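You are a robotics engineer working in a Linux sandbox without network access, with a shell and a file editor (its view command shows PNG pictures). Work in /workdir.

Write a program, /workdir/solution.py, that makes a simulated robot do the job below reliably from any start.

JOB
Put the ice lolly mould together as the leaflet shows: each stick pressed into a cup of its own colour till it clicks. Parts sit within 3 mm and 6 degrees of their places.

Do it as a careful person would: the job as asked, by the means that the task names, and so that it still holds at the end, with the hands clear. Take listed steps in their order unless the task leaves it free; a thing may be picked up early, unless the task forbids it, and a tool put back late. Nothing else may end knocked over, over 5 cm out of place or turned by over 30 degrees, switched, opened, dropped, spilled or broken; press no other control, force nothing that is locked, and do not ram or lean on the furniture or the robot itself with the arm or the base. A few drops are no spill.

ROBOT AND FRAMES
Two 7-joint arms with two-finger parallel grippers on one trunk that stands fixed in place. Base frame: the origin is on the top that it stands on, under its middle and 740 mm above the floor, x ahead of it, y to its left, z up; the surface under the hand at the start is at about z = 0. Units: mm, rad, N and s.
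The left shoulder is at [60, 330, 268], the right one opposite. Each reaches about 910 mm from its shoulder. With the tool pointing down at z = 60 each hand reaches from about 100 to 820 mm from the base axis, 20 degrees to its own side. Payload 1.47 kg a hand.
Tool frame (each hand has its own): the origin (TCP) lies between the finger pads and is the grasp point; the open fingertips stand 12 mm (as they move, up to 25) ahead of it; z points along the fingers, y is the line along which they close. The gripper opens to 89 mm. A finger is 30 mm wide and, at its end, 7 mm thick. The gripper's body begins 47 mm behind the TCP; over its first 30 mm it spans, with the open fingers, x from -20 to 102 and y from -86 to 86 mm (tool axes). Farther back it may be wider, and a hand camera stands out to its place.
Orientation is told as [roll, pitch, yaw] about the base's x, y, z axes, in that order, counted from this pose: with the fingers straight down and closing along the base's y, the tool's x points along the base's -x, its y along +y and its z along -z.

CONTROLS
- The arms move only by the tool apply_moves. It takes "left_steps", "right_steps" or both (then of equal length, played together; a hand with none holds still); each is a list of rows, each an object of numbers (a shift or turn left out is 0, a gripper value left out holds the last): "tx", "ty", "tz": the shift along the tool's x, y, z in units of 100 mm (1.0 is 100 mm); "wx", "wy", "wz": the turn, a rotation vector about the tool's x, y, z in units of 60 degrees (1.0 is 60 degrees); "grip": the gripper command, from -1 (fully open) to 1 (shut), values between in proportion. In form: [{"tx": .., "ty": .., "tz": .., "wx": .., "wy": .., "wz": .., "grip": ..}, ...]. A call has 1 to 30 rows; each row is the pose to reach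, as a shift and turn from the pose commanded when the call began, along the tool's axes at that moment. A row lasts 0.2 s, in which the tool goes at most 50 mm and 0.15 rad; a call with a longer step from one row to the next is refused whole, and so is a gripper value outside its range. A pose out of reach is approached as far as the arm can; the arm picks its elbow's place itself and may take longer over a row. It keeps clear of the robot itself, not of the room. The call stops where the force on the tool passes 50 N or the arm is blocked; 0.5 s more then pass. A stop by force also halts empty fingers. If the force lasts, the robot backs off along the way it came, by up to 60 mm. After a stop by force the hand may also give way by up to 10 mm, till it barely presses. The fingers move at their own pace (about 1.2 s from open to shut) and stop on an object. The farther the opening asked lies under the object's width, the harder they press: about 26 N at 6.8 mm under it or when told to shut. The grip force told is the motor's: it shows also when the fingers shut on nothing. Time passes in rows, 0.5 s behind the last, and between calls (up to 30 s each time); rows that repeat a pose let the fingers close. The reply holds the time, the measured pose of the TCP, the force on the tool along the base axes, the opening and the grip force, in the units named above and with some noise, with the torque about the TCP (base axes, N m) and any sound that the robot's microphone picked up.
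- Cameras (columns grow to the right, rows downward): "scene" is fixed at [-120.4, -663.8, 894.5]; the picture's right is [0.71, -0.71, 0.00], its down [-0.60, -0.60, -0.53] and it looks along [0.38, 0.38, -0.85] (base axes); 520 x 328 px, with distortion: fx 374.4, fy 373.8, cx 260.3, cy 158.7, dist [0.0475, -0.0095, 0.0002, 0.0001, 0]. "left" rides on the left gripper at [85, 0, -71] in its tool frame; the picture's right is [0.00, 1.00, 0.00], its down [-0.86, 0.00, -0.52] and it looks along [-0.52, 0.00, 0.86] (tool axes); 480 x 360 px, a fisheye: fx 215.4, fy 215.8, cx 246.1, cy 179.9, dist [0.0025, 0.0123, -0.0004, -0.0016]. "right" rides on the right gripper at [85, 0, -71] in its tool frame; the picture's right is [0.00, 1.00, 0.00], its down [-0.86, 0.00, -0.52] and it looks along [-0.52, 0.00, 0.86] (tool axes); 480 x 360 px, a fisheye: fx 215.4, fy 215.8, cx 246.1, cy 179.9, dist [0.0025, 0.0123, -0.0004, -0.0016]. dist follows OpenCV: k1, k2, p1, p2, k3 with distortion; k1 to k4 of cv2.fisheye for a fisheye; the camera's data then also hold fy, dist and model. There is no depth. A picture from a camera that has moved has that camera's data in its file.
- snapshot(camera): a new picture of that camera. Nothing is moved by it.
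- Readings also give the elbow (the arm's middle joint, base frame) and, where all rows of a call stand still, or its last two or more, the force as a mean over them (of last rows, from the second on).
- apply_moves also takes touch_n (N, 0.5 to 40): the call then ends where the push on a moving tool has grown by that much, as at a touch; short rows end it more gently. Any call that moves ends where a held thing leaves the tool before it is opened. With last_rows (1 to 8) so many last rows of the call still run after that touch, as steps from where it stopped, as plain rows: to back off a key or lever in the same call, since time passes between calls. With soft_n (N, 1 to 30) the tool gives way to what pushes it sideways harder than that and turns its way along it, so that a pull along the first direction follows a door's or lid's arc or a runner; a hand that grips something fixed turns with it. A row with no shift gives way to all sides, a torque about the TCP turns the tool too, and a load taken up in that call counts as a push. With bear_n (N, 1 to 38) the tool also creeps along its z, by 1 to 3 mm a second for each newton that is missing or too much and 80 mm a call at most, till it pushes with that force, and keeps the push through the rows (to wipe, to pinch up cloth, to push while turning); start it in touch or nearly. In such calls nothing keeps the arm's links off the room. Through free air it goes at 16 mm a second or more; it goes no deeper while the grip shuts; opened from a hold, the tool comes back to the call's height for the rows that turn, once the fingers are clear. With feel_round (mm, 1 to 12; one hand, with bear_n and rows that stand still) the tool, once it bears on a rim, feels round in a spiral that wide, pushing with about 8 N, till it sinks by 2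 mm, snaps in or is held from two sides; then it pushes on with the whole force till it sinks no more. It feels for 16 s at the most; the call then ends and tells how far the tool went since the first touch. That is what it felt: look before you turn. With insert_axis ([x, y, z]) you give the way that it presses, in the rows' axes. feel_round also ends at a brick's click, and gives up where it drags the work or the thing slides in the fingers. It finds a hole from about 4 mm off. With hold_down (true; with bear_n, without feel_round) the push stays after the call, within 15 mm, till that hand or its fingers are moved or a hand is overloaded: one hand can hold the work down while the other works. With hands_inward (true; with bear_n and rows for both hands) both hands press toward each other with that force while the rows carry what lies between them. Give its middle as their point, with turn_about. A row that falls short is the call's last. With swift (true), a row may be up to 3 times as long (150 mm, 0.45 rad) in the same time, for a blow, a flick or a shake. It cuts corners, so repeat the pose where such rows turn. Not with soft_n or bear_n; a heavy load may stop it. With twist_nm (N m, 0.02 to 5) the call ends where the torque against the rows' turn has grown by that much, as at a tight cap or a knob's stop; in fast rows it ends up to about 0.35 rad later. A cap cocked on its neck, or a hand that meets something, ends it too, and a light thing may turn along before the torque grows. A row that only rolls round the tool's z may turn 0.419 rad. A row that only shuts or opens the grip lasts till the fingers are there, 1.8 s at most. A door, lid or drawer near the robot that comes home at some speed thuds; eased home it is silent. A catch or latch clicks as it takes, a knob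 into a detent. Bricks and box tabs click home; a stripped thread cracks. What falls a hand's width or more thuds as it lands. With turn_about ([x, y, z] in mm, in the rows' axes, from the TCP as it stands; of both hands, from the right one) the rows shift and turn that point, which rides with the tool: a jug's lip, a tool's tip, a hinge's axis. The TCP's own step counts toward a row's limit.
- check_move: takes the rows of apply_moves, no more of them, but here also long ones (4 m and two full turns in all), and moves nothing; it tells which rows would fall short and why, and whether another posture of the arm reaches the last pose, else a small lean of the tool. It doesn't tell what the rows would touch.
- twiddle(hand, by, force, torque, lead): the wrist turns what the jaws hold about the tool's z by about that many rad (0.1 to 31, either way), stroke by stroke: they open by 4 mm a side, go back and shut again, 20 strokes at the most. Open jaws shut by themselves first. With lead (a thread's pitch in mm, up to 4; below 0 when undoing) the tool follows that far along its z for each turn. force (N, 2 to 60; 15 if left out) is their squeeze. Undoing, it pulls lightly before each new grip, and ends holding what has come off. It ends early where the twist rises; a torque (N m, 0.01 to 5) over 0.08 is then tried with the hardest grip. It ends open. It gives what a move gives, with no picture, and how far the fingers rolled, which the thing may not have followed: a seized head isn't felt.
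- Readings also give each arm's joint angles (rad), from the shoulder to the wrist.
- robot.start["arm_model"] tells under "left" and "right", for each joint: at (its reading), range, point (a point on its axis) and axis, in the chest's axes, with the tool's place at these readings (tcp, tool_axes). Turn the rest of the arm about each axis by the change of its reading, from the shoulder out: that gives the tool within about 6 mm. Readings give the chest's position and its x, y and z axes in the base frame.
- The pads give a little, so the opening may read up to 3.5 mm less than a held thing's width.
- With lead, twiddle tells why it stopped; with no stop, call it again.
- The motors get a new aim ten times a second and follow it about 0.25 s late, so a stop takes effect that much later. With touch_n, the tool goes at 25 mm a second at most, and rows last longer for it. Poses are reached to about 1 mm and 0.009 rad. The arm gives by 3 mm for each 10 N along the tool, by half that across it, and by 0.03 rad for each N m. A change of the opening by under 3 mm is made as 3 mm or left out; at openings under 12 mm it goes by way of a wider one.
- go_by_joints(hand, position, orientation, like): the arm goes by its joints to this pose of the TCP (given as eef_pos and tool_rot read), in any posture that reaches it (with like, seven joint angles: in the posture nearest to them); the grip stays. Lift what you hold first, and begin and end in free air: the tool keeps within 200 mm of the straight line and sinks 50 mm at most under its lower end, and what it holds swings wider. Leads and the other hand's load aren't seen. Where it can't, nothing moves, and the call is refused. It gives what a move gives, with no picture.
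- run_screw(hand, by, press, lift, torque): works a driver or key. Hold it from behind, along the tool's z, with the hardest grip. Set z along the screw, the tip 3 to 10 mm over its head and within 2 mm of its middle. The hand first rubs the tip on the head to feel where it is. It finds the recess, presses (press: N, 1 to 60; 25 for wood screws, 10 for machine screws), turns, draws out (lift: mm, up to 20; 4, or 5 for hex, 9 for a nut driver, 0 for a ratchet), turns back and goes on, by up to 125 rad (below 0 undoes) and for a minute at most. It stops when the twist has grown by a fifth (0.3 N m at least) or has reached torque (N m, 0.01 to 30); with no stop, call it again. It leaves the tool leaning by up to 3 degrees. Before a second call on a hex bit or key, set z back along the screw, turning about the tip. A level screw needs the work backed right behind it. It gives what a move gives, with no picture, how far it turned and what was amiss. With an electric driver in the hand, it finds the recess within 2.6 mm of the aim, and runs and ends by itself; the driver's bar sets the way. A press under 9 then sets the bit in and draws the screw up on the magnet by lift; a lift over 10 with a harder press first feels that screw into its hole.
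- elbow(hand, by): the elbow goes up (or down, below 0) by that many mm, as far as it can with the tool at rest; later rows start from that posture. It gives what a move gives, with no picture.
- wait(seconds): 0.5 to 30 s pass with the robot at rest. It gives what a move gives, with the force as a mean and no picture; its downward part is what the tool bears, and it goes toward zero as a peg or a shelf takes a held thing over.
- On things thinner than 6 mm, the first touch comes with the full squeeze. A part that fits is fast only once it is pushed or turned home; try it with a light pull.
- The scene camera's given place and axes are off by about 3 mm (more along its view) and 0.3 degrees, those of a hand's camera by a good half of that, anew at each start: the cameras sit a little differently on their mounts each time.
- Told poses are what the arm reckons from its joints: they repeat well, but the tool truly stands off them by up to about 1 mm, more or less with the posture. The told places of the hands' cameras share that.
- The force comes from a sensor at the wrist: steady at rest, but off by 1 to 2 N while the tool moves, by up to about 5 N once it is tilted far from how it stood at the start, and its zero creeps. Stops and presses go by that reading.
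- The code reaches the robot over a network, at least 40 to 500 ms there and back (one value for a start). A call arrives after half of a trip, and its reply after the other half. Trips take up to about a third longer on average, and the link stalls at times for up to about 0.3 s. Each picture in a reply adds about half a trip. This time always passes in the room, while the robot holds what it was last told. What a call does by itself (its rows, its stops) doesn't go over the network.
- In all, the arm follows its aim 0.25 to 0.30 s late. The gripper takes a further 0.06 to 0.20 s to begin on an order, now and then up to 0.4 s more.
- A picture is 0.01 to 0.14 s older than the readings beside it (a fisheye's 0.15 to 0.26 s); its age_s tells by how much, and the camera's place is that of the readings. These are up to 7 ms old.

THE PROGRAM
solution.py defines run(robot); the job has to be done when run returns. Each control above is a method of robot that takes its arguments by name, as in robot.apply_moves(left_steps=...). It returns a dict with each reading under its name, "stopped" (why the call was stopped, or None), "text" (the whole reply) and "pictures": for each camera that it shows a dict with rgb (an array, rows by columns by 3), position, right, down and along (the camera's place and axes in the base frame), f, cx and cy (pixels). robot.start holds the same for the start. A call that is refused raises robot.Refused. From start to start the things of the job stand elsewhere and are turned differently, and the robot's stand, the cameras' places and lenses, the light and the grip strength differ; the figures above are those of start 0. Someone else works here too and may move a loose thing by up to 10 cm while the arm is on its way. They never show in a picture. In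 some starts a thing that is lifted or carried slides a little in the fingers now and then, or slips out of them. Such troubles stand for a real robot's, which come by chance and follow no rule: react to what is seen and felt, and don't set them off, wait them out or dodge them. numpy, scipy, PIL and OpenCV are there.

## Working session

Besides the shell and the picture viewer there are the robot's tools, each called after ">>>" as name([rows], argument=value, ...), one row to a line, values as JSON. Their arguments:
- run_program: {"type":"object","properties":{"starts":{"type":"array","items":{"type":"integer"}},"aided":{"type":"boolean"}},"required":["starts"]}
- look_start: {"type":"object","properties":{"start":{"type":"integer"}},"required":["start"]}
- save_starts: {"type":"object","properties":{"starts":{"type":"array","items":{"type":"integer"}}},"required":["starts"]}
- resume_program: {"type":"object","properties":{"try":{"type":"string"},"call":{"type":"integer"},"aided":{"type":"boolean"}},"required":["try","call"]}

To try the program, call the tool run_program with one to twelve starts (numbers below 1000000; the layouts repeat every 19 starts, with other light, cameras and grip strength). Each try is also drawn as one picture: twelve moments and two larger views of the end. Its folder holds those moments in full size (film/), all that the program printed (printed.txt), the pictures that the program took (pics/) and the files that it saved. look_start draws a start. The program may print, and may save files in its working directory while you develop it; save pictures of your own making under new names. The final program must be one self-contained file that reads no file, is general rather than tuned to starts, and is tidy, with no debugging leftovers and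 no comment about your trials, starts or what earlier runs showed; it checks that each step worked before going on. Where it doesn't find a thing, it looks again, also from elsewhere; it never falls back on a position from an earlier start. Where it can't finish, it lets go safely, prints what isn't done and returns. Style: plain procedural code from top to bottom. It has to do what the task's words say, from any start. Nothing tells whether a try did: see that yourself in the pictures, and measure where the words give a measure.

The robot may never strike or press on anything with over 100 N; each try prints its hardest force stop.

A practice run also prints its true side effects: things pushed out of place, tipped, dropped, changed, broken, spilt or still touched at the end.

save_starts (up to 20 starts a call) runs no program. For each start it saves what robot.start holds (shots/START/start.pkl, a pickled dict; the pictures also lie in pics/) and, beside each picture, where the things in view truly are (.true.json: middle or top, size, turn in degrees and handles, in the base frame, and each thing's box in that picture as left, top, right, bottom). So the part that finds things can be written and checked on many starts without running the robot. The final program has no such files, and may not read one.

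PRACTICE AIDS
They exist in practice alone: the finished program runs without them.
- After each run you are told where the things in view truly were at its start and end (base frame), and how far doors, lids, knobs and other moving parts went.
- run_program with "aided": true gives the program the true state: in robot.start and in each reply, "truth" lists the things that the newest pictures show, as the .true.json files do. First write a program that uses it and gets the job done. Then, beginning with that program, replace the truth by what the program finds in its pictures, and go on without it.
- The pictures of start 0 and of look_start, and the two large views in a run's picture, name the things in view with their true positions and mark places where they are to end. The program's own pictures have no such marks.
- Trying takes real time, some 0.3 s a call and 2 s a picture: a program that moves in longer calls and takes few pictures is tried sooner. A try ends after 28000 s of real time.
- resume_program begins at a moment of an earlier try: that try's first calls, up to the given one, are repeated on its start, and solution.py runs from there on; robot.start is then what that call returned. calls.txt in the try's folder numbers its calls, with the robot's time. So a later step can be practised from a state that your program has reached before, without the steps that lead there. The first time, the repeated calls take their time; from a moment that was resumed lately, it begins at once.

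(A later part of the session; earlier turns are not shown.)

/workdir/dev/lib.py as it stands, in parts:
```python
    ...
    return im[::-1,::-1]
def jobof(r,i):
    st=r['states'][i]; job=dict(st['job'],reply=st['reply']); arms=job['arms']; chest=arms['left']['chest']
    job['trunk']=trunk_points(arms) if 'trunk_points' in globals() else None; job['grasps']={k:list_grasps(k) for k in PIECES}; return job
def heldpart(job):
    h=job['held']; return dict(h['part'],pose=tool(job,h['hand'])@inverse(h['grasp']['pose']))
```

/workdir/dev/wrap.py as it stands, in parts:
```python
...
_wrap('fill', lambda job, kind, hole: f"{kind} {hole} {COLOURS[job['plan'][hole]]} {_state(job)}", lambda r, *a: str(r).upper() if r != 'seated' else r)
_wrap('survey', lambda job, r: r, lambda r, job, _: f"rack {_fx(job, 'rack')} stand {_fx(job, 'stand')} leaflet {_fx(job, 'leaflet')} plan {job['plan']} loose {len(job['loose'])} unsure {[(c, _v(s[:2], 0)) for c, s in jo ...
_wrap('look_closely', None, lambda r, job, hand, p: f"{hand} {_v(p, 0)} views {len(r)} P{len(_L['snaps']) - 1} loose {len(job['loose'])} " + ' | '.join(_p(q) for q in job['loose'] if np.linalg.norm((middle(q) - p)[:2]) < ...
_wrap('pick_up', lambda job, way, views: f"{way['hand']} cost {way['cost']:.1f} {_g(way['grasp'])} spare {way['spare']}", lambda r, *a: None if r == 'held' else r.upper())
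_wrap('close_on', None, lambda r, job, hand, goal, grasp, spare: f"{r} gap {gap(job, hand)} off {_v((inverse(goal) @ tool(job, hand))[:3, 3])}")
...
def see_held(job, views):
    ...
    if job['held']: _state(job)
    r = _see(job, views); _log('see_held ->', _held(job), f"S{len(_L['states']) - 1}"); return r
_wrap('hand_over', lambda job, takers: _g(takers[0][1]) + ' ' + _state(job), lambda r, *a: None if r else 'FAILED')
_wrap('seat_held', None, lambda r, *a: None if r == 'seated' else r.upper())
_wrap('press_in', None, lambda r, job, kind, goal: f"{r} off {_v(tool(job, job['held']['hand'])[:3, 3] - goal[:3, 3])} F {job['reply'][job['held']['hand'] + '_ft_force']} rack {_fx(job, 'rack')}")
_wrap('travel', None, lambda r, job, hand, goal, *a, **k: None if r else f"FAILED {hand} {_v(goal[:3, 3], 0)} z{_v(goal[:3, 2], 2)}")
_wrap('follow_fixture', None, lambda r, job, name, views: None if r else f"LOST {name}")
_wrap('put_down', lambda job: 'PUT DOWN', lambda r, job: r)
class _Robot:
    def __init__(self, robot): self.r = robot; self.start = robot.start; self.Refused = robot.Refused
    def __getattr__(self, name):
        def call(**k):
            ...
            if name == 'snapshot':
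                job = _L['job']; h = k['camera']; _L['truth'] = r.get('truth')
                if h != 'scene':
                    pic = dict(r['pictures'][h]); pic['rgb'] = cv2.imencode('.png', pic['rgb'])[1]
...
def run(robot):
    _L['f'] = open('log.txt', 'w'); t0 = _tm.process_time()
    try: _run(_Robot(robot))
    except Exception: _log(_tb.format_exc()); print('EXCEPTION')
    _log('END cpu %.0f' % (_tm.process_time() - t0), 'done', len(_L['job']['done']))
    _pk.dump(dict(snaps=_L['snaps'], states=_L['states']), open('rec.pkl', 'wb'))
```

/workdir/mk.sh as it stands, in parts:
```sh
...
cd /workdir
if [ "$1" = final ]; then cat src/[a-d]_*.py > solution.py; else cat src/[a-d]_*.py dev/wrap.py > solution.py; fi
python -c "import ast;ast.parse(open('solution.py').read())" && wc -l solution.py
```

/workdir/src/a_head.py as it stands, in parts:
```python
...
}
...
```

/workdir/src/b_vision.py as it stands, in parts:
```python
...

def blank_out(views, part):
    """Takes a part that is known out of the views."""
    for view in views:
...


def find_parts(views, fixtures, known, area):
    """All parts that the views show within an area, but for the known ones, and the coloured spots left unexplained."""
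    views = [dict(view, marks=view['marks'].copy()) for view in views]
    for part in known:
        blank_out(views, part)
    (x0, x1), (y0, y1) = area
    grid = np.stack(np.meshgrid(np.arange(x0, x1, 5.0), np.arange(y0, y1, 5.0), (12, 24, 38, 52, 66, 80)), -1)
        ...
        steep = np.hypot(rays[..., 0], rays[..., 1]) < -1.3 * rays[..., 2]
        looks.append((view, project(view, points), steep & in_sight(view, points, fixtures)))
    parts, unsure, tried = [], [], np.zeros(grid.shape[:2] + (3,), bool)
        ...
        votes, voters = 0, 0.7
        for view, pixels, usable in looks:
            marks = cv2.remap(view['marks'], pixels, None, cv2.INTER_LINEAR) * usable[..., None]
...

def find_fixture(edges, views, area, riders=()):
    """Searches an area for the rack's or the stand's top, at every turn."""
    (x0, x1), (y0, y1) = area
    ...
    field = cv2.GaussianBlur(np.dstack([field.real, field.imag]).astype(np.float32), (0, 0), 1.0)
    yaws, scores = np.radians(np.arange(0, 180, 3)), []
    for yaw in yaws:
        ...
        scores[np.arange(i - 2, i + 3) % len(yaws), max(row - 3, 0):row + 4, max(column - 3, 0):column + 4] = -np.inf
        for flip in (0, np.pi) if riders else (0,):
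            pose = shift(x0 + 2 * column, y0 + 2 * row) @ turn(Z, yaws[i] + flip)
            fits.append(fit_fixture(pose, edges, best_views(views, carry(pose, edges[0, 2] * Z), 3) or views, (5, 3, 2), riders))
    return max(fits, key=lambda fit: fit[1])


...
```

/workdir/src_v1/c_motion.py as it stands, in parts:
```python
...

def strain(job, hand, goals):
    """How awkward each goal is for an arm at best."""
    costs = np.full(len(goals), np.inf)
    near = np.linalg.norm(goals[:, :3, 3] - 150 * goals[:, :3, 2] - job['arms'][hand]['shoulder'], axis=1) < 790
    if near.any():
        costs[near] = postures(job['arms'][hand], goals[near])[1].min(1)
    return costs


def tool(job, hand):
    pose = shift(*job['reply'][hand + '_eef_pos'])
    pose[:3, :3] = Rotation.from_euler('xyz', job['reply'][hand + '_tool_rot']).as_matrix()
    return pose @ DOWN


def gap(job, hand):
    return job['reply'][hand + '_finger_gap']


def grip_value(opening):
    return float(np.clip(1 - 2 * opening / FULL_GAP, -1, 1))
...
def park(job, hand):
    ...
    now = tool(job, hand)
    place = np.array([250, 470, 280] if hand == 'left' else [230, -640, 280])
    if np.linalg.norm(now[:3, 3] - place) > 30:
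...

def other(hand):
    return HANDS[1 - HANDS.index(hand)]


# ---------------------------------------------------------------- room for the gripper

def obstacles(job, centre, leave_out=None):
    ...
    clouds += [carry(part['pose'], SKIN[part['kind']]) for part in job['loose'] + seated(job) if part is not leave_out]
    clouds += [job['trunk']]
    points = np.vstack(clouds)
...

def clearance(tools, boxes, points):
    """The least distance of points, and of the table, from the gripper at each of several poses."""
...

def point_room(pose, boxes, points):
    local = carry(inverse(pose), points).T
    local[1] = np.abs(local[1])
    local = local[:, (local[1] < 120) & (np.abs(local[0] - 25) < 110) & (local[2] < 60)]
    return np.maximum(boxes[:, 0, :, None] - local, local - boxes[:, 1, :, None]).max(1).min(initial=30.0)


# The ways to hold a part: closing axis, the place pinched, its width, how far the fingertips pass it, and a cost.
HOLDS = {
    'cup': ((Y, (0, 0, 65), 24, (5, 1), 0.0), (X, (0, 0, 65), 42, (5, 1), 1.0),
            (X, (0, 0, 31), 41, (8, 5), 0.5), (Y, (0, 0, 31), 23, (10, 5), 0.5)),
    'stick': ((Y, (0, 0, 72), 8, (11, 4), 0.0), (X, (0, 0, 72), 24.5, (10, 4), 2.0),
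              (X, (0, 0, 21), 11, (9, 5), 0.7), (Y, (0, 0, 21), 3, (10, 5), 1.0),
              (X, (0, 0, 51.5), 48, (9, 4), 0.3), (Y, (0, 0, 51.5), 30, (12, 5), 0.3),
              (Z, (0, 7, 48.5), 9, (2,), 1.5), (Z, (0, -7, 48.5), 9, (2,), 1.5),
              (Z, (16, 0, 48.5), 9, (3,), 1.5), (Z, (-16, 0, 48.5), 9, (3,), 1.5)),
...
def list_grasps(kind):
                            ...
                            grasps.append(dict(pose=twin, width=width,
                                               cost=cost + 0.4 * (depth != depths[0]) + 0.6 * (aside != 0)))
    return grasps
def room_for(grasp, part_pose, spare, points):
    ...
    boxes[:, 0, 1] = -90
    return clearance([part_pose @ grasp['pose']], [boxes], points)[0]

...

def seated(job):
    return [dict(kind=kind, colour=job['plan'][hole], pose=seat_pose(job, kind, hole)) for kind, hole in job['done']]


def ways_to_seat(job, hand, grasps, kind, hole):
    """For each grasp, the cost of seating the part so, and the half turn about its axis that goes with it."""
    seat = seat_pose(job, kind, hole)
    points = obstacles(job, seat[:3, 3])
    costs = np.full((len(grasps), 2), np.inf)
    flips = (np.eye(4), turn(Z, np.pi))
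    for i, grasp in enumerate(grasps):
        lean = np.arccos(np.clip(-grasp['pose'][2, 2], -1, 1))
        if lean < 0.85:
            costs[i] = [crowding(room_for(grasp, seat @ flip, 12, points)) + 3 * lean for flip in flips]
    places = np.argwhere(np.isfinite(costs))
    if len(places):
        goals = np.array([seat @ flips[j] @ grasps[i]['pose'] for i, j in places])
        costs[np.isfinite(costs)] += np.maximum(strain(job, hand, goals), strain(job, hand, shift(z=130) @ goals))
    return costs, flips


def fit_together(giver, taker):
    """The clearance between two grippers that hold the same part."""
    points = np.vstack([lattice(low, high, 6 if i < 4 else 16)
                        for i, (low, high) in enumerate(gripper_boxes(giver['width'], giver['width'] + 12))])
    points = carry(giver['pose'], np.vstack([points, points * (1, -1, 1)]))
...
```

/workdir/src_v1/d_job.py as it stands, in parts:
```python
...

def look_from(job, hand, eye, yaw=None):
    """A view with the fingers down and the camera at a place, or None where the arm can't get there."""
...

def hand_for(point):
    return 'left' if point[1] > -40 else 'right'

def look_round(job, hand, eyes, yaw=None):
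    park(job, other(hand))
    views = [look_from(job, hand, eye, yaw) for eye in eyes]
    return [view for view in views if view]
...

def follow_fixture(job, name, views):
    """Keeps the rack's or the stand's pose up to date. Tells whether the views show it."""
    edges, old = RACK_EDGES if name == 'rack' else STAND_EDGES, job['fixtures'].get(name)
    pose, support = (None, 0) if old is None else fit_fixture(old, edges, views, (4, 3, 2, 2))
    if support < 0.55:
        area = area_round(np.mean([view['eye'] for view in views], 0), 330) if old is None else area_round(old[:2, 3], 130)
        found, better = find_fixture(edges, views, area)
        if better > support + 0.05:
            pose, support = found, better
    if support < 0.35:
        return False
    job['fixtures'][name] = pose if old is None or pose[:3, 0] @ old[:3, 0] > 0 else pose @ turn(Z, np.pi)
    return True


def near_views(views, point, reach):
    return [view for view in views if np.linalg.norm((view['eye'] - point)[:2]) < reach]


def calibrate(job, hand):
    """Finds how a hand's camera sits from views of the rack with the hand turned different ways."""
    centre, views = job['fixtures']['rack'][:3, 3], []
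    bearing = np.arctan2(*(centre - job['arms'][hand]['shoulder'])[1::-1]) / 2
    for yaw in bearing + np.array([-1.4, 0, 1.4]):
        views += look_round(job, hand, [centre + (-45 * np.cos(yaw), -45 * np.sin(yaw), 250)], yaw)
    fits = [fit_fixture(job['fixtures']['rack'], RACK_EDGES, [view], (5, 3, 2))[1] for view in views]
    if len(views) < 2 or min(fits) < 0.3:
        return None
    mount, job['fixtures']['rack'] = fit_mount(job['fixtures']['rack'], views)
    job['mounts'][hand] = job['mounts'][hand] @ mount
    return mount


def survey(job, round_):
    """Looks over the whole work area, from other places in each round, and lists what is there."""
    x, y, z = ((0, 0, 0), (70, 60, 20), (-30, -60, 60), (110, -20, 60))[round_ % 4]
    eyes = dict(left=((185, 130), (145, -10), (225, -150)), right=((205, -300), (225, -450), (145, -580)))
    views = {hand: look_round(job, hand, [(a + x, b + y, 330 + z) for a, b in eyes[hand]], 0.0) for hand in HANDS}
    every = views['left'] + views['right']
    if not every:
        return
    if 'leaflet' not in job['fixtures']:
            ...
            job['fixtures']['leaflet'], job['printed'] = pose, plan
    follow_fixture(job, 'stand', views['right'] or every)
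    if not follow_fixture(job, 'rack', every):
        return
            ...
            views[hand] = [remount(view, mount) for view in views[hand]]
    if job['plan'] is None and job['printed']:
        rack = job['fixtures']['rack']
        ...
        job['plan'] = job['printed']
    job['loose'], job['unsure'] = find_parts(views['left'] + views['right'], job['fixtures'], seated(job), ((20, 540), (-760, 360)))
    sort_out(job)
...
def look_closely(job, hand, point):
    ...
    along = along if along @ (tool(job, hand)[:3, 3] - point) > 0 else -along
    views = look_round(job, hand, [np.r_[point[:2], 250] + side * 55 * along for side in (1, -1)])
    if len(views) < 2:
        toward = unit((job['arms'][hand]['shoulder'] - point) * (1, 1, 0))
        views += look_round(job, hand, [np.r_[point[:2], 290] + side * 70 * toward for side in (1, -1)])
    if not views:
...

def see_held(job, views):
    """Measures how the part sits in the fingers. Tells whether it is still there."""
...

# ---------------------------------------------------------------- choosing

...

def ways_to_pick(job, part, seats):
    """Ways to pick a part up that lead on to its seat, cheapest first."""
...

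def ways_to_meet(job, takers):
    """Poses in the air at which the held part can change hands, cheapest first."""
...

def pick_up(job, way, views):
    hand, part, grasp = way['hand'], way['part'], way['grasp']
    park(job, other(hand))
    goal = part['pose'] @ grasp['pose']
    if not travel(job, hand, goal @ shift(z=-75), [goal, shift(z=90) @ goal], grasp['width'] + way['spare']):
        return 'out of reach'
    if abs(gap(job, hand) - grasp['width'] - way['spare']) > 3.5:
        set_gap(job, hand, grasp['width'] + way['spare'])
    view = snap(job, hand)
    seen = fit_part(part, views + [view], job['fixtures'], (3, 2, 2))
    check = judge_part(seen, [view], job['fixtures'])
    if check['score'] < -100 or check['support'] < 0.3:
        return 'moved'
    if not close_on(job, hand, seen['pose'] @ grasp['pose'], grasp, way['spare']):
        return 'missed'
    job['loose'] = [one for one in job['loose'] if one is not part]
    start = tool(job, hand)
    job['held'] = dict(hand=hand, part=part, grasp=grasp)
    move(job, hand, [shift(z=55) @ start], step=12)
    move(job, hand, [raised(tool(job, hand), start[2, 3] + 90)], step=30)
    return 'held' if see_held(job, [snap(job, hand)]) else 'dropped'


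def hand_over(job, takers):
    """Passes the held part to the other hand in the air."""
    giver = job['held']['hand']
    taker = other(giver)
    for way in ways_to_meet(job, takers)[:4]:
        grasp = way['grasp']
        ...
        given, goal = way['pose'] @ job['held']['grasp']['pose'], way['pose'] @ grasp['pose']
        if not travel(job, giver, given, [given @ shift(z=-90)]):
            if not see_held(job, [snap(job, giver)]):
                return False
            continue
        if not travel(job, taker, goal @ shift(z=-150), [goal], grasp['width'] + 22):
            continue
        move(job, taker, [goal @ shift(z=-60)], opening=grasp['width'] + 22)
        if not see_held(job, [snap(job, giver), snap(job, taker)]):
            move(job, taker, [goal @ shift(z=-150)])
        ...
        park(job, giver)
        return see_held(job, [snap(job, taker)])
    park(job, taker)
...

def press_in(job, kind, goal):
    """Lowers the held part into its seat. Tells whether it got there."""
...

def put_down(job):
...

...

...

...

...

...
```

```bash
cd /workdir && python - <<'E'
def edit(p):
    global s,path
    path=p; s=open(p).read()
def rep(a,b):
    global s
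    assert s.count(a)==1,(s.count(a),a)
    s=s.replace(a,b); open(path,'w').write(s)
def cut(a,b,new):
    global s
    i=s.index(a); j=s.index(b,i) if b else len(s); s=s[:i]+new+s[j:]; open(path,'w').write(s)

edit('src/b_vision.py')
rep('''def find_fixture(edges, views, area, riders=()):
    """Searches an area for the rack's or the stand's top, at every turn."""''','''def find_fixture(edges, views, area, heading=0.0, riders=()):
    """Searches an area for the rack's or the stand's top, turned up to a quarter either way from a heading."""''')
rep("yaws, scores = np.radians(np.arange(0, 180, 3)), []","yaws, scores = heading + np.radians(np.arange(-90, 90, 3)), []")
cut("        for flip in (0, np.pi) if riders","    return max(fits, key=lambda fit: fit[1])",'''        pose = shift(x0 + 2 * column, y0 + 2 * row) @ turn(Z, yaws[i])
        fits.append(fit_fixture(pose, edges, best_views(views, carry(pose, edges[0, 2] * Z), 3) or views, (5, 3, 2), riders))
''')
cut("def blank_out","def find_parts",'''def without(views, parts):
    """The views with parts that are known blanked out."""
    views = [dict(view, marks=view['marks'].copy()) for view in views]
    for view in views:
        for part in parts:
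            if (middle(part) - view['eye']) @ view['axes'][:, 2] > 30:
                for pixels in project(view, carry(part['pose'], PIECES[part['kind']])):
                    ring = cv2.convexHull(pixels).round().astype(np.int32)
                    cv2.fillConvexPoly(view['marks'], ring, (0, 0, 0, 0))
                    cv2.polylines(view['marks'], [ring], True, (0, 0, 0, 0), 2)
    return views


''')
rep('''    views = [dict(view, marks=view['marks'].copy()) for view in views]
    for part in known:
        blank_out(views, part)
    (x0, x1)''','''    views = without(views, known)
    (x0, x1)''')
rep("looks.append((view, project(view, points), steep","looks.append((project(view, points), steep")
rep("for view, pixels, usable in looks:","for view, (pixels, usable) in zip(views, looks):")
rep("            blank_out(views, part)\n","            views = without(views, [part])\n")

edit('src/c_motion.py')
cut("def strain","def tool",'''def strain(job, hand, goals):
    """How awkward each goal is for an arm at best, with what it has met there before."""
    costs = np.full(len(goals), np.inf)
    wrists = goals[:, :3, 3] - 150 * goals[:, :3, 2]
    own, others = (wrists - job['arms'][one]['shoulder'] for one in (hand, other(hand)))
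    own_room, others_room = (np.hypot(way[:, 0], way[:, 1]) for way in (own, others))
    near = (np.linalg.norm(own, axis=1) < 790) & (own_room > 125) & (others_room > 185)
    if near.any():
        costs[near] = postures(job['arms'][hand], goals[near])[1].min(1)
    for pose, penalty in job['shunned'][hand]:
        alike = np.sum(goals[:, :3, :3] * pose[:3, :3], (1, 2)) > 1 + 2 * np.cos(0.35)
        costs += penalty * alike * (np.linalg.norm(goals[:, :3, 3] - pose[:3, 3], axis=1) < 25)
    return costs + 2 * ramp(own_room, 165, 125) + 9 * ramp(others_room, 235, 185)


def other(hand):
    return HANDS[1 - HANDS.index(hand)]


''')
rep('''def other(hand):
    return HANDS[1 - HANDS.index(hand)]


# ----''','# ----')
rep("[230, -640, 280]","[410, -640, 290]")
rep("clouds += [job['trunk']]","clouds += [job['trunk'], job['clutter']]")
cut("def clearance","def point_room","")
cut("def point_room","# The ways to hold",'''def point_room(pose, boxes, points):
    """The least distance of points from the gripper."""
    local = carry(inverse(pose), points).T
    local[1] = np.abs(local[1])
    local = local[:, (local[1] < 120) & (np.abs(local[0] - 25) < 110) & (local[2] < 60)]
    return np.maximum(boxes[:, 0, :, None] - local, local - boxes[:, 1, :, None]).max(1).min(initial=30.0)


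def clearance(pose, boxes, points):
    """The least distance of points, and of the table, from the gripper."""
    rise = np.array([pose[2, 0], -abs(pose[2, 1]), pose[2, 2]])
    return min(point_room(pose, boxes, points), pose[2, 3] + (boxes * rise).min(1).sum(1).min())


''')
rep("return clearance([part_pose @ grasp['pose']], [boxes], points)[0]","return clearance(part_pose @ grasp['pose'], boxes, points)")
rep("(Y, (0, 0, 65), 24, (5, 1), 0.0), (X, (0, 0, 65), 42, (5, 1), 1.0)","(Y, (0, 0, 65), 24, (4, 0), 0.0), (X, (0, 0, 65), 42, (4, 0), 1.0)")
rep("(Y, (0, 0, 72), 8, (11, 4), 0.0)","(Y, (0, 0, 72), 8, (15, 10, 4), 0.0)")
rep("cost=cost + 0.4 * (depth != depths[0]) + 0.6 * (aside != 0)","cost=cost + 0.4 * depths.index(depth) + 0.6 * (aside != 0)")
rep('''        if lean < 0.85:
            costs[i] = [crowding(room_for(grasp, seat @ flip, 12, points)) + 3 * lean for flip in flips]''','''        if lean < 0.7:
            costs[i] = [crowding(room_for(grasp, seat @ flip, 12, points)) + 3 * lean + 25 * max(0, lean - 0.2) for flip in flips]''')
rep('''def seated(job):
    return [dict(kind=kind, colour=job['plan'][hole], pose=seat_pose(job, kind, hole)) for kind, hole in job['done']]
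''','''def seated(job):
    return [dict(kind=kind, colour=job['plan'][hole], pose=seat_pose(job, kind, hole)) for kind, hole in job['done']]


def free_grasps(job, part, skews):
    """The grasps for which there is room round a loose part. A skewed one turns the part as the fingers shut."""
    points = obstacles(job, middle(part), part)
    free = []
    for index, grasp in enumerate(job['grasps'][part['kind']]):
        pose = part['pose'] @ grasp['pose']
        tip, lean = shift(*carry(pose, tip_reach(grasp['width']) * Z)), np.arccos(np.clip(-pose[2, 2], -1, 1))
        for skew in skews if lean < 0.85 else ():
            aim = dict(grasp, pose=inverse(part['pose']) @ tip @ turn(Z, skew) @ inverse(tip) @ pose)
            options = []
            for spare, extra in ((22, 0), (14, 0.5), (9, 1.5)):
                room = room_for(aim, part['pose'], spare, points)
                if skew and room > 1:
                    fingers = gripper_boxes(grasp['width'] + spare, grasp['width'] + spare)
                    room = min(room, point_room(aim['pose'], fingers, SKIN[part['kind']]))
                options.append((crowding(room) + extra + grasp['cost'] + 2 * lean + 5 * abs(skew), spare))
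            cost, spare = min(options)
            if np.isfinite(cost):
                free.append(dict(cost=cost, index=index, grasp=grasp, aim=aim['pose'], spare=spare, part=part))
    return sorted(free, key=lambda way: way['cost'])
''')

edit('src/d_job.py')
cut("def look_from","def hand_for",'''def look_from(job, hand, eye, target=None, yaw=None):
    """A view with the fingers down and the camera at a place, or None where the arm can't get there."""
    wish = tool(job, hand) if yaw is None else turn(Z, yaw) @ DOWN
    goals = np.array([shift(*eye) @ turn(Z, a) @ DOWN @ shift(-85, 0, 71) for a in np.radians(np.arange(0, 360, 15))])
    points, boxes = obstacles(job, np.array(eye)), gripper_boxes(0, FULL_GAP)
    costs = strain(job, hand, goals) + [(0.4 if yaw is None else 3) * angle_between(wish, goal) for goal in goals]
    costs += [np.inf if clearance(goal, boxes, points) < 25 else 0 for goal in goals]
    if target is not None:
        costs += 5 * ramp(goals[:, :3, 0] @ unit(target - eye), -0.03, 0.17)
    for i in np.argsort(costs)[:3]:
        if np.isfinite(costs[i]) and travel(job, hand, goals[i], opening=None if job['held'] else FULL_GAP):
            return snap(job, hand)
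    return None


''')
rep('''def look_round(job, hand, eyes, yaw=None):
    park(job, other(hand))
    views = [look_from(job, hand, eye, yaw) for eye in eyes]''','''def look_round(job, hand, eyes, target=None, yaw=None):
    park(job, other(hand))
    views = [look_from(job, hand, eye, target, yaw) for eye in eyes]''')
cut("def follow_fixture","def near_views",'''def follow_fixture(job, name, views):
    """Keeps the rack's or the stand's pose up to date. Tells whether the views show it."""
    edges, old = RACK_EDGES if name == 'rack' else STAND_EDGES, job['fixtures'].get(name)
    if old is None:
        pose, support = find_fixture(edges, views, area_round(np.mean([view['eye'] for view in views], 0), 330))
    else:
        riders = [dict(part, pose=inverse(old) @ part['pose']) for part in seated(job) if name == 'rack']
        pose, support = fit_fixture(old, edges, views, (4, 3, 2, 2), riders)
        if support < 0.5:
            found, better = find_fixture(edges, views, area_round(old[:2, 3], 130), np.arctan2(old[1, 0], old[0, 0]), riders)
            if better > support + 0.1:
                pose, support = found, better
    if support > 0.3:
        job['fixtures'][name] = pose
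    return support > 0.3


def look_at_rack(job, hand, height):
    """Looks at the rack from over both its ends. Gives the views if they show it."""
    rack = job['fixtures']['rack']
    views = look_round(job, hand, [carry(rack, (side * 60, 0, height)) for side in (1, -1)], rack[:3, 3])
    return views if views and follow_fixture(job, 'rack', views) else []


def check_seats(job, views):
    """Strikes a hole's parts off the list of those done where the views show the hole without their colour."""
    gone = [hole for (_, hole), part in zip(job['done'], seated(job))
            if judge_part(part, best_views(views, middle(part), 3) or views, job['fixtures'])['score'] < -300]
    job['done'] = [(kind, hole) for kind, hole in job['done'] if hole not in gone]


''')
rep("250)], yaw)","250)], yaw=yaw)")
rep("for a, b in eyes[hand]], 0.0)","for a, b in eyes[hand]], yaw=0.0)")
rep('''    follow_fixture(job, 'stand', views['right'] or every)
''','''    job['clutter'] = find_clutter(every, WORK_AREA)
''')
rep('''    if job['plan'] is None and job['printed']:''','''    every = views['left'] + views['right']
    follow_fixture(job, 'stand', every)
    if job['plan'] is None and job['printed']:''')
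rep('''    job['loose'], job['unsure'] = find_parts(views['left'] + views['right'], job['fixtures'], seated(job), ((20, 540), (-760, 360)))''',
'''    check_seats(job, every)
    job['loose'], job['unsure'] = find_parts(every, job['fixtures'], seated(job), WORK_AREA)''')
rep("side * 55 * along for side in (1, -1)])","side * 60 * along for side in (1, -1)], point)")
rep("side * 70 * toward for side in (1, -1)])","side * 70 * toward for side in (1, -1)], point)")
cut("def see_held","# ---------------------------------------------------------------- choosing",'''def see_held(job, views, fresh=False):
    """Measures how the part sits in the fingers, and tells whether it is still there.

    But for a fresh grasp, what was known stands unless the views speak clearly against it.
    """
    held = job['held']
    now, grasp = tool(job, held['hand']), held['grasp']
    views = without(views, [part for part in job['loose'] + seated(job) if part['colour'] == held['part']['colour']])
    closing = np.abs(grasp['pose'][:3, 1])
    stiffness = np.r_[0.3 + 10 * closing, 0.05 + 3 * (1 - closing)] / len(views) ** 3
    pinch = now @ shift(z=15)
    known = judge_part(dict(held['part'], pose=now @ inverse(grasp['pose'])), views, {})
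    fits = []
    for slide, swing in ((0, 0), (8, 0), (16, 0), (0, 0.25), (0, -0.25), (8, 0.5), (8, -0.5)):
        pose = shift(z=-slide) @ pinch @ turn(Y, swing) @ inverse(pinch) @ known['pose']
        fits.append(judge_part(fit_part(dict(known, pose=pose), views, {}, (6, 4, 3, 2), stiffness), views, {}))
        if fits[0]['support'] > 0.7:
            break
    best = max(fits, key=lambda fit: fit['edges'] * fit['support'] * (1.4 if fit is fits[0] else 1))
    if best['support'] > 0.5 and best['edges'] > 12:
        if fresh or best['support'] > known['support'] + 0.15:
            held['grasp'] = dict(grasp, pose=inverse(best['pose']) @ now)
    elif gap(job, held['hand']) < 2:
        job['held'] = None
    return job['held'] is not None


''')
cut("def ways_to_pick","def ways_to_meet",'''def ways_to_pick(job, part, seats, skews):
    """Ways to pick a part up that lead on to its seat, each with its cost."""
    free = free_grasps(job, part, skews)[:90]
    ways = []
    for hand in HANDS if free else ():
        costs = [way['cost'] for way in free] + strain(job, hand, np.array([part['pose'] @ way['aim'] for way in free]))
        for rank, i in enumerate(np.argsort(costs)[:np.isfinite(costs).sum()]):
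            onward = seats[hand][free[i]['index']]
            if onward > 6 and rank < 14:
                passes = ways_on(job, part['kind'], free[i]['grasp'], seats[other(hand)])
                onward = min(onward, 6 + passes[0][0] if passes else np.inf, 14 + seats[hand].min())
            if np.isfinite(onward):
                ways.append(dict(free[i], cost=costs[i] + onward, hand=hand))
    return ways


def best_way(job, parts, seats):
    """The cheapest way to pick one of some parts up, or None."""
    ways = [way for part in parts for way in ways_to_pick(job, part, seats, [0])]
    if min((way['cost'] for way in ways), default=np.inf) > 20:
        ways += [way for part in parts for way in ways_to_pick(job, part, seats, [-0.45, -0.3, -0.15, 0.15, 0.3, 0.45])]
    return min(ways, key=lambda way: way['cost'], default=None)


''')
cut("def pick_up","def hand_over",'''def pick_up(job, way, views):
    """Takes a loose part and lifts it. Gives what came of it."""
    hand, part, grasp = way['hand'], way['part'], way['grasp']
    park(job, other(hand))
    goal = part['pose'] @ way['aim']
    if not travel(job, hand, goal @ shift(z=-75), [goal, shift(z=90) @ goal], grasp['width'] + way['spare']):
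        job['shunned'][hand].append((goal, 30))
        return 'out of reach'
    if abs(gap(job, hand) - grasp['width'] - way['spare']) > 3.5:
        set_gap(job, hand, grasp['width'] + way['spare'])
    view = snap(job, hand)
    seen = fit_part(part, views + [view], job['fixtures'], (3, 2, 2))
    check = judge_part(seen, [view], job['fixtures'])
    if check['support'] < 0.3:
        job['shunned'][hand].append((goal, 1))
        return 'moved'
    if not close_on(job, hand, seen['pose'] @ way['aim'], grasp, way['spare']):
        job['shunned'][hand].append((goal, 2))
        return 'missed'
    job['loose'] = [one for one in job['loose'] if one is not part]
    start = tool(job, hand)
    job['held'] = dict(hand=hand, part=part, grasp=grasp)
    move(job, hand, [shift(z=55) @ start], step=12)
    move(job, hand, [raised(tool(job, hand), start[2, 3] + 90)], step=30)
    return 'held' if see_held(job, [snap(job, hand)], fresh=True) else 'dropped'


''')
rep('''        if not travel(job, giver, given, [given @ shift(z=-90)]):
''','''        if not travel(job, giver, given, [given @ shift(z=-90)]):
            job['shunned'][giver].append((given, 3))
''')
rep('''[goal], grasp['width'] + 22):
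            continue''','''[goal], grasp['width'] + 22):
            job['shunned'][taker].append((goal, 3))
            continue''')
rep("[snap(job, giver), snap(job, taker)]):","[snap(job, giver), snap(job, taker)], fresh=True):")
rep('''        return see_held(job, [snap(job, taker)])''','''        return see_held(job, [snap(job, taker)])''')
cut("def press_in","def put_down",'''def lower_cup(job, goal):
    """Lowers the held cup into its hole. Tells whether it got there."""
    hand = job['held']['hand']
    if move(job, hand, [shift(z=11) @ goal], step=5, touch_n=6):
        move(job, hand, [shift(z=-5) @ goal], step=3, touch_n=4)
    return tool(job, hand)[2, 3] - goal[2, 3] < 4


def press_stick(job, goal, offsets):
    """Presses the held stick into its cup, trying a little to the sides if it rests on the rim. Tells whether it clicked."""
    hand = job['held']['hand']
    for offset in offsets:
        aim = shift(*offset) @ goal
        if not move(job, hand, [shift(z=27) @ aim], step=5, touch_n=6):
            return False
        move(job, hand, [shift(z=-5) @ aim], step=3, touch_n=18)
        for _ in range(2):
            if 'heard' not in job['reply']:
                inward = (-Z @ aim[:3, :3]).tolist()
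                job['reply'] = job['robot'].apply_moves(**{hand + '_steps': [{}] * 6}, bear_n=28, insert_axis=inward)
        if 'heard' in job['reply']:
            return True
        move(job, hand, [raised(tool(job, hand), goal[2, 3] + 27)], step=8)
    return False


def seat_held(job, hole, flip):
    """Carries the held part over its seat, measures both and puts it in. Gives what came of it."""
    hand, kind = job['held']['hand'], job['held']['part']['kind']
    hover = shift(z=70 if kind == 'cup' else 62)
    park(job, other(hand))
    for searches in ([(0, 0)], [(0, 0)], [(3.5, 0), (-3.5, 0)], [(0, 0), (0, 3), (0, -3), (6, 0), (-6, 0)]):
        goal = seat_pose(job, kind, hole) @ flip @ job['held']['grasp']['pose']
        if np.linalg.norm((hover @ goal - tool(job, hand))[:3, 3]) > 15:
            if not travel(job, hand, hover @ goal, [goal]):
                job['shunned'][hand].append((goal, 30))
                see_held(job, [snap(job, hand)])
                return 'out of reach'
        view = snap(job, hand)
        if not see_held(job, [view]):
            return 'dropped'
        held = dict(job['held']['part'], pose=tool(job, hand) @ inverse(job['held']['grasp']['pose']))
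        if not follow_fixture(job, 'rack', without([view], [held])):
            return 'moved' if look_at_rack(job, hand, 350) else 'rack lost'
        seat = seat_pose(job, kind, hole)
        goal = seat @ flip @ job['held']['grasp']['pose']
        if np.linalg.norm((hover @ goal - tool(job, hand))[:3, 3]) > 15 or angle_between(goal, tool(job, hand)) > 0.2:
            return 'moved'
        move(job, hand, [hover @ goal])
        offsets = np.array(searches) @ seat[:3, :2].T
        if lower_cup(job, shift(*offsets[0]) @ goal) if kind == 'cup' else press_stick(job, goal, offsets):
            let_go(job)
            return 'seated'
        move(job, hand, [raised(tool(job, hand), (hover @ goal)[2, 3])], step=15)
    return 'stuck'


''')
cut("def deliver","def candidates",'''def deliver(job, hole):
    """Brings the held part to its seat, by way of the other hand if need be. Tells whether it is in."""
    kind = job['held']['part']['kind']
    for _ in range(8):
        if not job['held']:
            return False
        hand, grasp = job['held']['hand'], job['held']['grasp']
        costs, flips = ways_to_seat(job, hand, [grasp], kind, hole)
        cost, takers = costs.min(), []
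        if cost > 8:
            seats = seat_costs(job, kind, hole)
            takers = ways_on(job, kind, grasp, seats[other(hand)])
            if 8 + seats[hand].min() < min([cost - 6] + [way[0] for way in takers]):
                leans = np.array([abs(one['pose'][2, 2]) for one in job['grasps'][kind]])
                takers = [(8 + seats[hand].min() + extra, one) for extra, one
                          in ways_on(job, kind, grasp, np.where(leans < 0.3, leans, np.inf)) if ways_on(job, kind, one, seats[hand])]
        if takers and takers[0][0] + 6 < min(cost, 30):
            hand_over(job, takers[:4])
            continue
        outcome = seat_held(job, hole, flips[costs.argmin()]) if cost < 30 else 'stuck'
        if outcome == 'seated':
            return True
        if outcome in ('stuck', 'rack lost'):
            break
    if job['held']:
        put_down(job)
    return False


''')
cut("def best_ways","def fill","")
cut("    ways = best_ways(job, candidates","    if outcome != 'held':",'''    way = best_way(job, candidates(job, kind, colour), seats)
    spot = middle(way['part'] if way else candidates(job, kind, colour)[0])
    views = look_closely(job, way['hand'] if way else hand_for(spot), spot)
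    parts = [part for part in candidates(job, kind, colour) if np.linalg.norm((middle(part) - spot)[:2]) < 60]
    if not parts:
        return 'moved'
    for _ in range(5):
        way = best_way(job, parts, seats)
        outcome = pick_up(job, way, views) if way else 'blocked'
        if outcome != 'out of reach':
            break
''')
cut("def run(robot)",None,'''def new_job(robot):
    """All that the program knows, as it stands before the first look."""
    chest = np.array(robot.start['chest position'])
    arms = {hand: dict(model, chest=chest, shoulder=chest + model['point'][0]) for hand, model in robot.start['arm_model'].items()}
    columns = [(*arm['shoulder'][:2], 70, 340) for arm in arms.values()] + [(*chest[:2], 60, 200)]
    trunk = np.array([(x + radius * np.cos(a), y + radius * np.sin(a), z) for x, y, radius, top in columns
                      for a in np.arange(0, 6.28, 0.1) for z in range(0, top, 7)])
    return dict(robot=robot, reply=robot.start, arms=arms, trunk=trunk, clutter=np.zeros((0, 3)),
                mounts={hand: np.eye(4) for hand in HANDS}, calibrated=set(), shunned={hand: [] for hand in HANDS},
                fixtures={}, printed=None, plan=None, loose=[], unsure=[], done=[], held=None, surveys=0,
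                grasps={kind: list_grasps(kind) for kind in PIECES})


def run(robot):
    job = new_job(robot)
    while job['plan'] is None and job['surveys'] < 4:
        survey(job)
    if job['plan'] is None:
        print('Nothing is done: the rack or the leaflet was not found.')
        return
    tasks = [(kind, hole) for kind in PIECES for hole in range(len(HOLES))]
    setbacks = dict.fromkeys(tasks, 0)
    while not job['held']:
        ready = [(kind, hole) for kind, hole in tasks if (kind, hole) not in job['done'] and setbacks[kind, hole] < 8
                 and (kind == 'cup' or ('cup', hole) in job['done'])]
        if not ready:
            break
        task = min(ready, key=lambda one: (tasks.index(one) // 3, setbacks[one]))
        outcome = fill(job, *task)
        setbacks[task] += 1
        if outcome in ('not found', 'dropped') and not job['held']:
            survey(job)
        if len(job['done']) == len(tasks):
            check_seats(job, look_at_rack(job, 'right', 300))
    for hand in HANDS:
        park(job, hand)
    for kind, hole in tasks:
        if (kind, hole) not in job['done']:
            print(f"Not done: the {COLOURS[job['plan'][hole]]} {kind} for hole {hole + 1}.")
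    if len(job['done']) == len(tasks):
        print('The mould is put together.')
''')
rep("def survey(job, round_):","def survey(job):")
rep("[round_ % 4]\n","[job['surveys'] % 4]\n    job['surveys'] += 1\n")
rep('''    gone = [hole for (_, hole), part in zip(job['done'], seated(job))
            if judge_part''','''    gone = [hole for (_, hole), part in zip(job['done'], seated(job))
            if views and judge_part''')
edit('src/a_head.py')
rep("GLARE =","WORK_AREA = ((20, 600), (-760, 400))\nGLARE =")

edit('dev/wrap.py')
rep("_wrap('survey', lambda job, r: r, lambda r, job, _:","_wrap('survey', lambda job: job['surveys'], lambda r, job:")
rep("def see_held(job, views):","def see_held(job, views, **k):")
rep("r = _see(job, views);","r = _see(job, views, **k);")
cut("_wrap('press_in'","_wrap('travel'",'''for _n in ('lower_cup', 'press_stick'): _wrap(_n, None, lambda r, job, goal, *a: f"{r} off {_v(tool(job, job['held']['hand'])[:3, 3] - goal[:3, 3])} F {job['reply'][job['held']['hand'] + '_ft_force']} rack {_fx(job, 'rack')}")
_wrap('check_seats', None, lambda r, job, views: f"{len(job['done'])} P{len(_L['snaps']) - 1} {_state(job)}")
''')
rep("spare {way['spare']}\"","spare {way['spare']} skew {np.degrees(angle_between(way['aim'], way['grasp']['pose'])):.0f}\"")
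rep("_L['truth'] = r.get('truth')\n","_moved(r.get('truth')); _L['truth'] = r.get('truth')\n")
rep("class _Robot:",'''def _moved(truth):
    for t in truth or []:
        if 'centre' in t and not t['name'].endswith(('cup', 'stick')):
            old = _L.setdefault('where', {}).get(t['name']); _L['where'][t['name']] = t
            if old and np.linalg.norm(np.array(old['centre']) - t['centre']) > 5: _log('TRUTH MOVED', t['name'], old['centre'], old.get('yaw'), '->', t['centre'], t.get('yaw'))
class _Robot:''')
rep("'END cpu %.0f' % (_tm.process_time() - t0)","'END cpu %.0f real %.0f' % (_tm.process_time() - t0, _tm.time() - t1)")
rep("t0 = _tm.process_time()","t0 = _tm.process_time(); t1 = _tm.time()")
edit('dev/lib.py')
cut("def jobof","def heldpart",'''_G={}
def jobof(r,i):
    st=r['states'][i]
    if not _G:
        class R: start=pickle.load(open('/workdir/shots/0/start.pkl','rb'))
        _G.update(new_job(R))
    job=dict(_G,shunned={h:[] for h in HANDS}); job.update(st['job']); job['fixtures']=dict(job['fixtures']); job['reply']=st['reply']
    if job['held']: job['held']=dict(job['held'])
    return job
''')
E
./mk.sh && cd dev && cat > t16.py <<'E'
from lib import *
def terr(p,T):
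    ts=[t for t in T if t['name']==f"{COLOURS[p['colour']]} lolly {p['kind']}"]; t=min(ts,key=lambda t:np.linalg.norm(middle(p)-t['centre']))
    return (middle(p)-t['centre']).round(1), round(np.degrees(np.arccos(np.clip(p['pose'][2,2],-1,1)))-t['tilt'])
def gs(g): a=g['pose']; return f"w{g['width']} z{a[:3,2].round(2)} p{(a[:3,3]+tip_reach(g['width'])*a[:3,2]).round()}"
if __name__=='__main__':
  r=rec('008_start1'); V=[vw(r,i) for i in range(6)]
  print('stand',[(p[:2,3].round(1),round(s,2)) for p,s in [find_fixture(STAND_EDGES,V,area_round(np.mean([v['eye'] for v in V],0),330))]], 'clutter',len(find_clutter(V,WORK_AREA)))
  for run in ('008_start1','008_start2'):
    r=rec(run)
    for i,st in enumerate(r['states']):
        j=jobof(r,i); P=st['snaps']-1
        if j['held'] and r['snaps'][P]['calls']==st['calls']:
            h=heldpart(j); T=r['snaps'][P]['truth']
            if np.linalg.norm((middle(h)-j['fixtures']['rack'][:3,3])[:2])<90 and middle(h)[2]<150:
                v=vw(r,P); old=j['fixtures']['rack']; riders=[dict(p,pose=inverse(old)@p['pose']) for p in seated(j)]
                e0=terr(h,T); see_held(j,[v]); h=heldpart(j); vs=without([v],[h])
                tr=[t for t in T if 'rack' in t['name']][0]
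                pose,sup=fit_fixture(old,RACK_EDGES,vs,(4,3,2,2),riders)
                bad=[fit_fixture(old@shift(*d),RACK_EDGES,vs,(4,3,2,2),riders)[1] for d in ((15,0),(0,15),(62,0))]
                j['fixtures']['rack']=shift(50,-60)@old@turn(Z,0.3); t0=time.time(); ok=follow_fixture(j,'rack',vs)
                print(i,h['kind'],*e0,'->',*terr(heldpart(j),T),'rack',(pose[:2,3]-tr['centre'][:2]).round(1),'%.2f'%sup,np.round(bad,2),ok,(j['fixtures']['rack'][:2,3]-tr['centre'][:2]).round(),'%.1f'%(time.time()-t0))
E
python t16.py
```

```text
1491 solution.py
stand [(array([ 269.5, -180.8]), np.float64(0.25))] clutter 1436
3 cup [ 1.1 -0.6  0.3] 0 -> [ 1.1 -0.6  0.3] 0 rack [-0.   0.5] 0.91 [0.57 0.18 0.61] True [-0.  0.] 0.3
7 cup [ 0.9 -0.3  0.6] 0 -> [ 0.9 -0.3  0.6] 0 rack [ 0.1 -0.4] 0.91 [0.43 0.25 0.52] True [ 0. -0.] 0.3
11 cup [ 0.6 -1.2 -0.1] 0 -> [ 0.6 -1.2 -0.1] 0 rack [ 0.4 -0.2] 0.87 [0.53 0.17 0.38] True [ 0. -0.] 0.3
35 cup [ 1.5 -1.2  1.5] 0 -> [ 1.5 -1.2  1.5] 0 rack [-0.4 -0.2] 0.83 [0.36 0.16 0.37] True [-0. -0.] 0.3
39 cup [ 0.9 -0.3  0. ] -1 -> [ 0.9 -0.3  0. ] -1 rack [-0.2  0.3] 0.81 [0.57 0.14 0.19] True [-0.  0.] 0.4
45 cup [-0.2 -2.2  2. ] -4 -> [-0.2 -2.2  2. ] -4 rack [-0.4  0. ] 0.77 [0.3  0.13 0.25] True [-0.  0.] 0.4
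46 cup [ 0.7 -1.6  1.5] -5 -> [ 0.7 -1.6  1.5] -5 rack [-0.4 -0.8] 0.76 [0.28 0.11 0.25] True [-0. -1.] 0.4
47 cup [ 0.8 -0.5  4.3] -8 -> [ 2.4 -1.   3.6] -7 rack [-0.  -1.2] 0.72 [0.27 0.12 0.25] True [ 0. -1.] 0.4
48 cup [ 1.9 -0.9  3.8] -7 -> [ 1.9 -0.9  3.8] -7 rack [-0.2  0.2] 0.75 [0.27 0.12 0.22] True [0. 0.] 0.4
54 stick [ 0.2  0.  -2.6] -5 -> [ 0.2  0.  -2.6] -5 rack [-0.3 -0.3] 0.83 [0.23 0.11 0.26] True [-0. -0.] 0.4
62 stick [-0.  -0.   0.1] -1 -> [0.3 0.1 0. ] 0 rack [1.  0.6] 0.73 [0.34 0.07 0.32] True [1. 1.] 0.4
69 cup [-0.6 -1.  -0.8] -1 -> [-0.6 -1.  -0.8] -1 rack [-0.5 -0.7] 0.56 [0.23 0.25 0.21] True [-1. -1.] 0.4
78 stick [-0.5  0.3 -0.5] 0 -> [-0.5  0.3 -0.5] 0 rack [ 0.4 -0.4] 0.71 [0.23 0.12 0.21] True [ 0. -1.] 0.4
3 cup [ 0.9  0.9 -0.3] -1 -> [ 0.9  0.9 -0.3] -1 rack [ 0.4 -0.5] 0.80 [0.39 0.18 0.57] True [ 0. -1.] 0.3
7 cup [ 0.8  0.3 -2.8] 0 -> [ 0.4 -0.1 -1.8] 1 rack [ 0.5 -1. ] 0.88 [0.32 0.26 0.66] True [ 0. -1.] 0.3
11 cup [ 1.9 -0.9  6.7] -1 -> [ 2.9 -0.5  1.6] 0 rack [ 0.4 -0.1] 0.81 [0.31 0.24 0.41] True [ 0. -0.] 0.3
15 cup [0.4 0.1 0.3] 0 -> [0.4 0.1 0.3] 0 rack [-0.2  0.8] 0.68 [0.33 0.04 0.43] True [-0.  1.] 0.3
16 cup [1.  0.1 5.8] -1 -> [2.3 0.1 1.1] 0 rack [-0.2 -0.4] 0.74 [0.36 0.07 0.46] True [-0. -0.] 0.3
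23 cup [ 1.  -0.1  1.3] -1 -> [ 1.  -0.1  1.3] -1 rack [0.5 0.5] 0.80 [0.28 0.11 0.39] True [0. 1.] 0.4
27 cup [-0.6  0.   0.1] -1 -> [-0.6  0.   0.1] -1 rack [ 1.5 -0.1] 0.79 [0.46 0.06 0.18] True [ 1. -0.] 0.4
34 stick [ 0.9 -1.1 -0. ] 0 -> [ 6.  -0.4  1.2] 19 rack [ 1.9 -9.6] 0.30 [0.13 0.06 0.13] True [ 1. -1.] 0.4
35 stick [-6.6 -1.5 -9.4] -32 -> [-6.6 -1.5 -9.4] -32 rack [ 0.5 -0.5] 0.82 [0.39 0.28 0.29] True [ 0. -0.] 0.4
36 stick [-6.6 -0.3 -8.3] -28 -> [-6.6 -0.3 -8.3] -28 rack [10.2  0.4] 0.40 [0.61 0.15 0.24] True [ 1. -1.] 0.4
37 stick [-6.  -0.5 -7.3] -26 -> [-6.  -0.5 -7.3] -26 rack [12.   0.3] 0.42 [0.54 0.15 0.25] True [ 2. -1.] 0.4
38 stick [-6.2 -0.4 -3.3] -24 -> [-7.1 -0.5 -3.5] -22 rack [12.4  0.2] 0.40 [0.76 0.15 0.22] True [ 1. -1.] 0.4
45 stick [-0.  -0.3 -1.3] -1 -> [-0.  -0.3 -1.3] -1 rack [0.6 0.2] 0.75 [0.29 0.18 0.27] True [1. 0.] 0.4
46 stick [ 0.1  0.3 -1.8] -1 -> [ 0.1  0.3 -1.8] -1 rack [ 0.9 -0.2] 0.73 [0.26 0.15 0.39] True [ 1. -0.] 0.4
50 stick [-0.5  0.  -1.3] 0 -> [-0.5  0.  -1.3] 0 rack [0.9 0.1] 0.73 [0.32 0.14 0.21] True [1. 0.] 0.4
57 stick [ 2.2 -0.5 -1. ] 0 -> [ 2.2 -0.5 -1. ] 0 rack [ 1.6 -0.9] 0.82 [0.4  0.11 0.28] True [ 2. -1.] 0.4
58 stick [ 2.2  0.3 -1.1] 0 -> [ 2.2  0.3 -1.1] 0 rack [ 1.8 -0.5] 0.79 [0.37 0.1  0.3 ] True [ 2. -0.] 0.5
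69 stick [ 0.5 -0.5 -1.7] -2 -> [-0.1 -0.5 -3.1] -1 rack [1.1 0.1] 0.78 [0.24 0.08 0.19] True [ 0. -0.] 0.5
70 stick [-0.4 -0.1 -2.6] -2 -> [-0.5 -0.4 -3.1] 0 rack [0.9 0. ] 0.75 [0.23 0.08 0.24] True [1. 0.] 0.5
74 stick [-0.2  0.6 -1. ] -1 -> [-0.2  0.6 -1. ] -1 rack [-0.6 -0.7] 0.68 [0.32 0.11 0.16] True [ 0. -1.] 0.5
75 stick [-2.3  0.2 -1.6] -3 -> [-2.3  0.2 -1.6] -3 rack [-0.  -0.5] 0.69 [0.37 0.04 0.21] True [ 2. -1.] 0.5
```

```bash
cd /workdir/dev && cat > t17.py <<'E'
from t16 import *
r=rec('008_start1'); V=[vw(r,i) for i in range(6)]
T=shift(289,-455)@turn(Z,np.radians(85))
print([round(fit_fixture(T,STAND_EDGES,[v],(5,3,2))[1],2) for v in V], fit_fixture(T,STAND_EDGES,best_views(V,carry(T,56*Z),3),(5,3,2)))
print([(p[:2,3].round(1),round(s,2)) for p,s in [find_fixture(STAND_EDGES,V[3:],area_round(np.mean([v['eye'] for v in V[3:]],0),330))]])
ims=[draw(v,[],dict(stand=T))[::-1,::-1][200:600,250:750] for v in V[3:]]
r=rec('008_start2'); j=jobof(r,34); P=r['states'][34]['snaps']-1; v=vw(r,P); h=heldpart(j)
follow_fixture(j,'rack',without([v],[h])); ims.append(zoom(v,middle(h),[h],px=400)); see_held(j,[v]); h2=heldpart(j); print(terr(h2,r['snaps'][P]['truth']))
vs=without([v],[p for p in seated(j) if p['colour']==h['colour']]); ims.append(zoom(vs[0],middle(h),[h2],px=400)); print(judge_part(h,vs,{}),judge_part(h2,vs,{}))
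mont(ims,3,'../v/m.png')
E
python t17.py | grep -v "^ *\[" | cut -c1-300
```

```text
         2.87547454e+02],
        -4.55593473e+02],
         0.00000000e+00],
         1.00000000e+00]]), np.float64(0.5124006714656786))
(array([ 0.9, -1.1, -0. ]), 0)
{'kind': 'stick', 'colour': 1, 'pose': array([[ 9.89726655e-01, -1.42971938e-01,  4.16269912e-04,
         3.59919304e+02],
        -2.18989457e+02],
         9.44961596e+01],
         1.00000000e+00]]), 'score': np.float32(162.22546), 'support': np.float64(0.539620279915505), 'edges': np.float64(14.030127817423411)} {'kind': 'stick', 'colour': 1, 'pose': array([[ 9.89726655e-01, -1.42971938e-01,  4.16269912e-04,
         3.59919304e+02],
        -2.18989457e+02],
         9.44961596e+01],
         1.00000000e+00]]), 'score': np.float32(162.22546), 'support': np.float64(0.539620279915505), 'edges': np.float64(14.030127817423411)}
```

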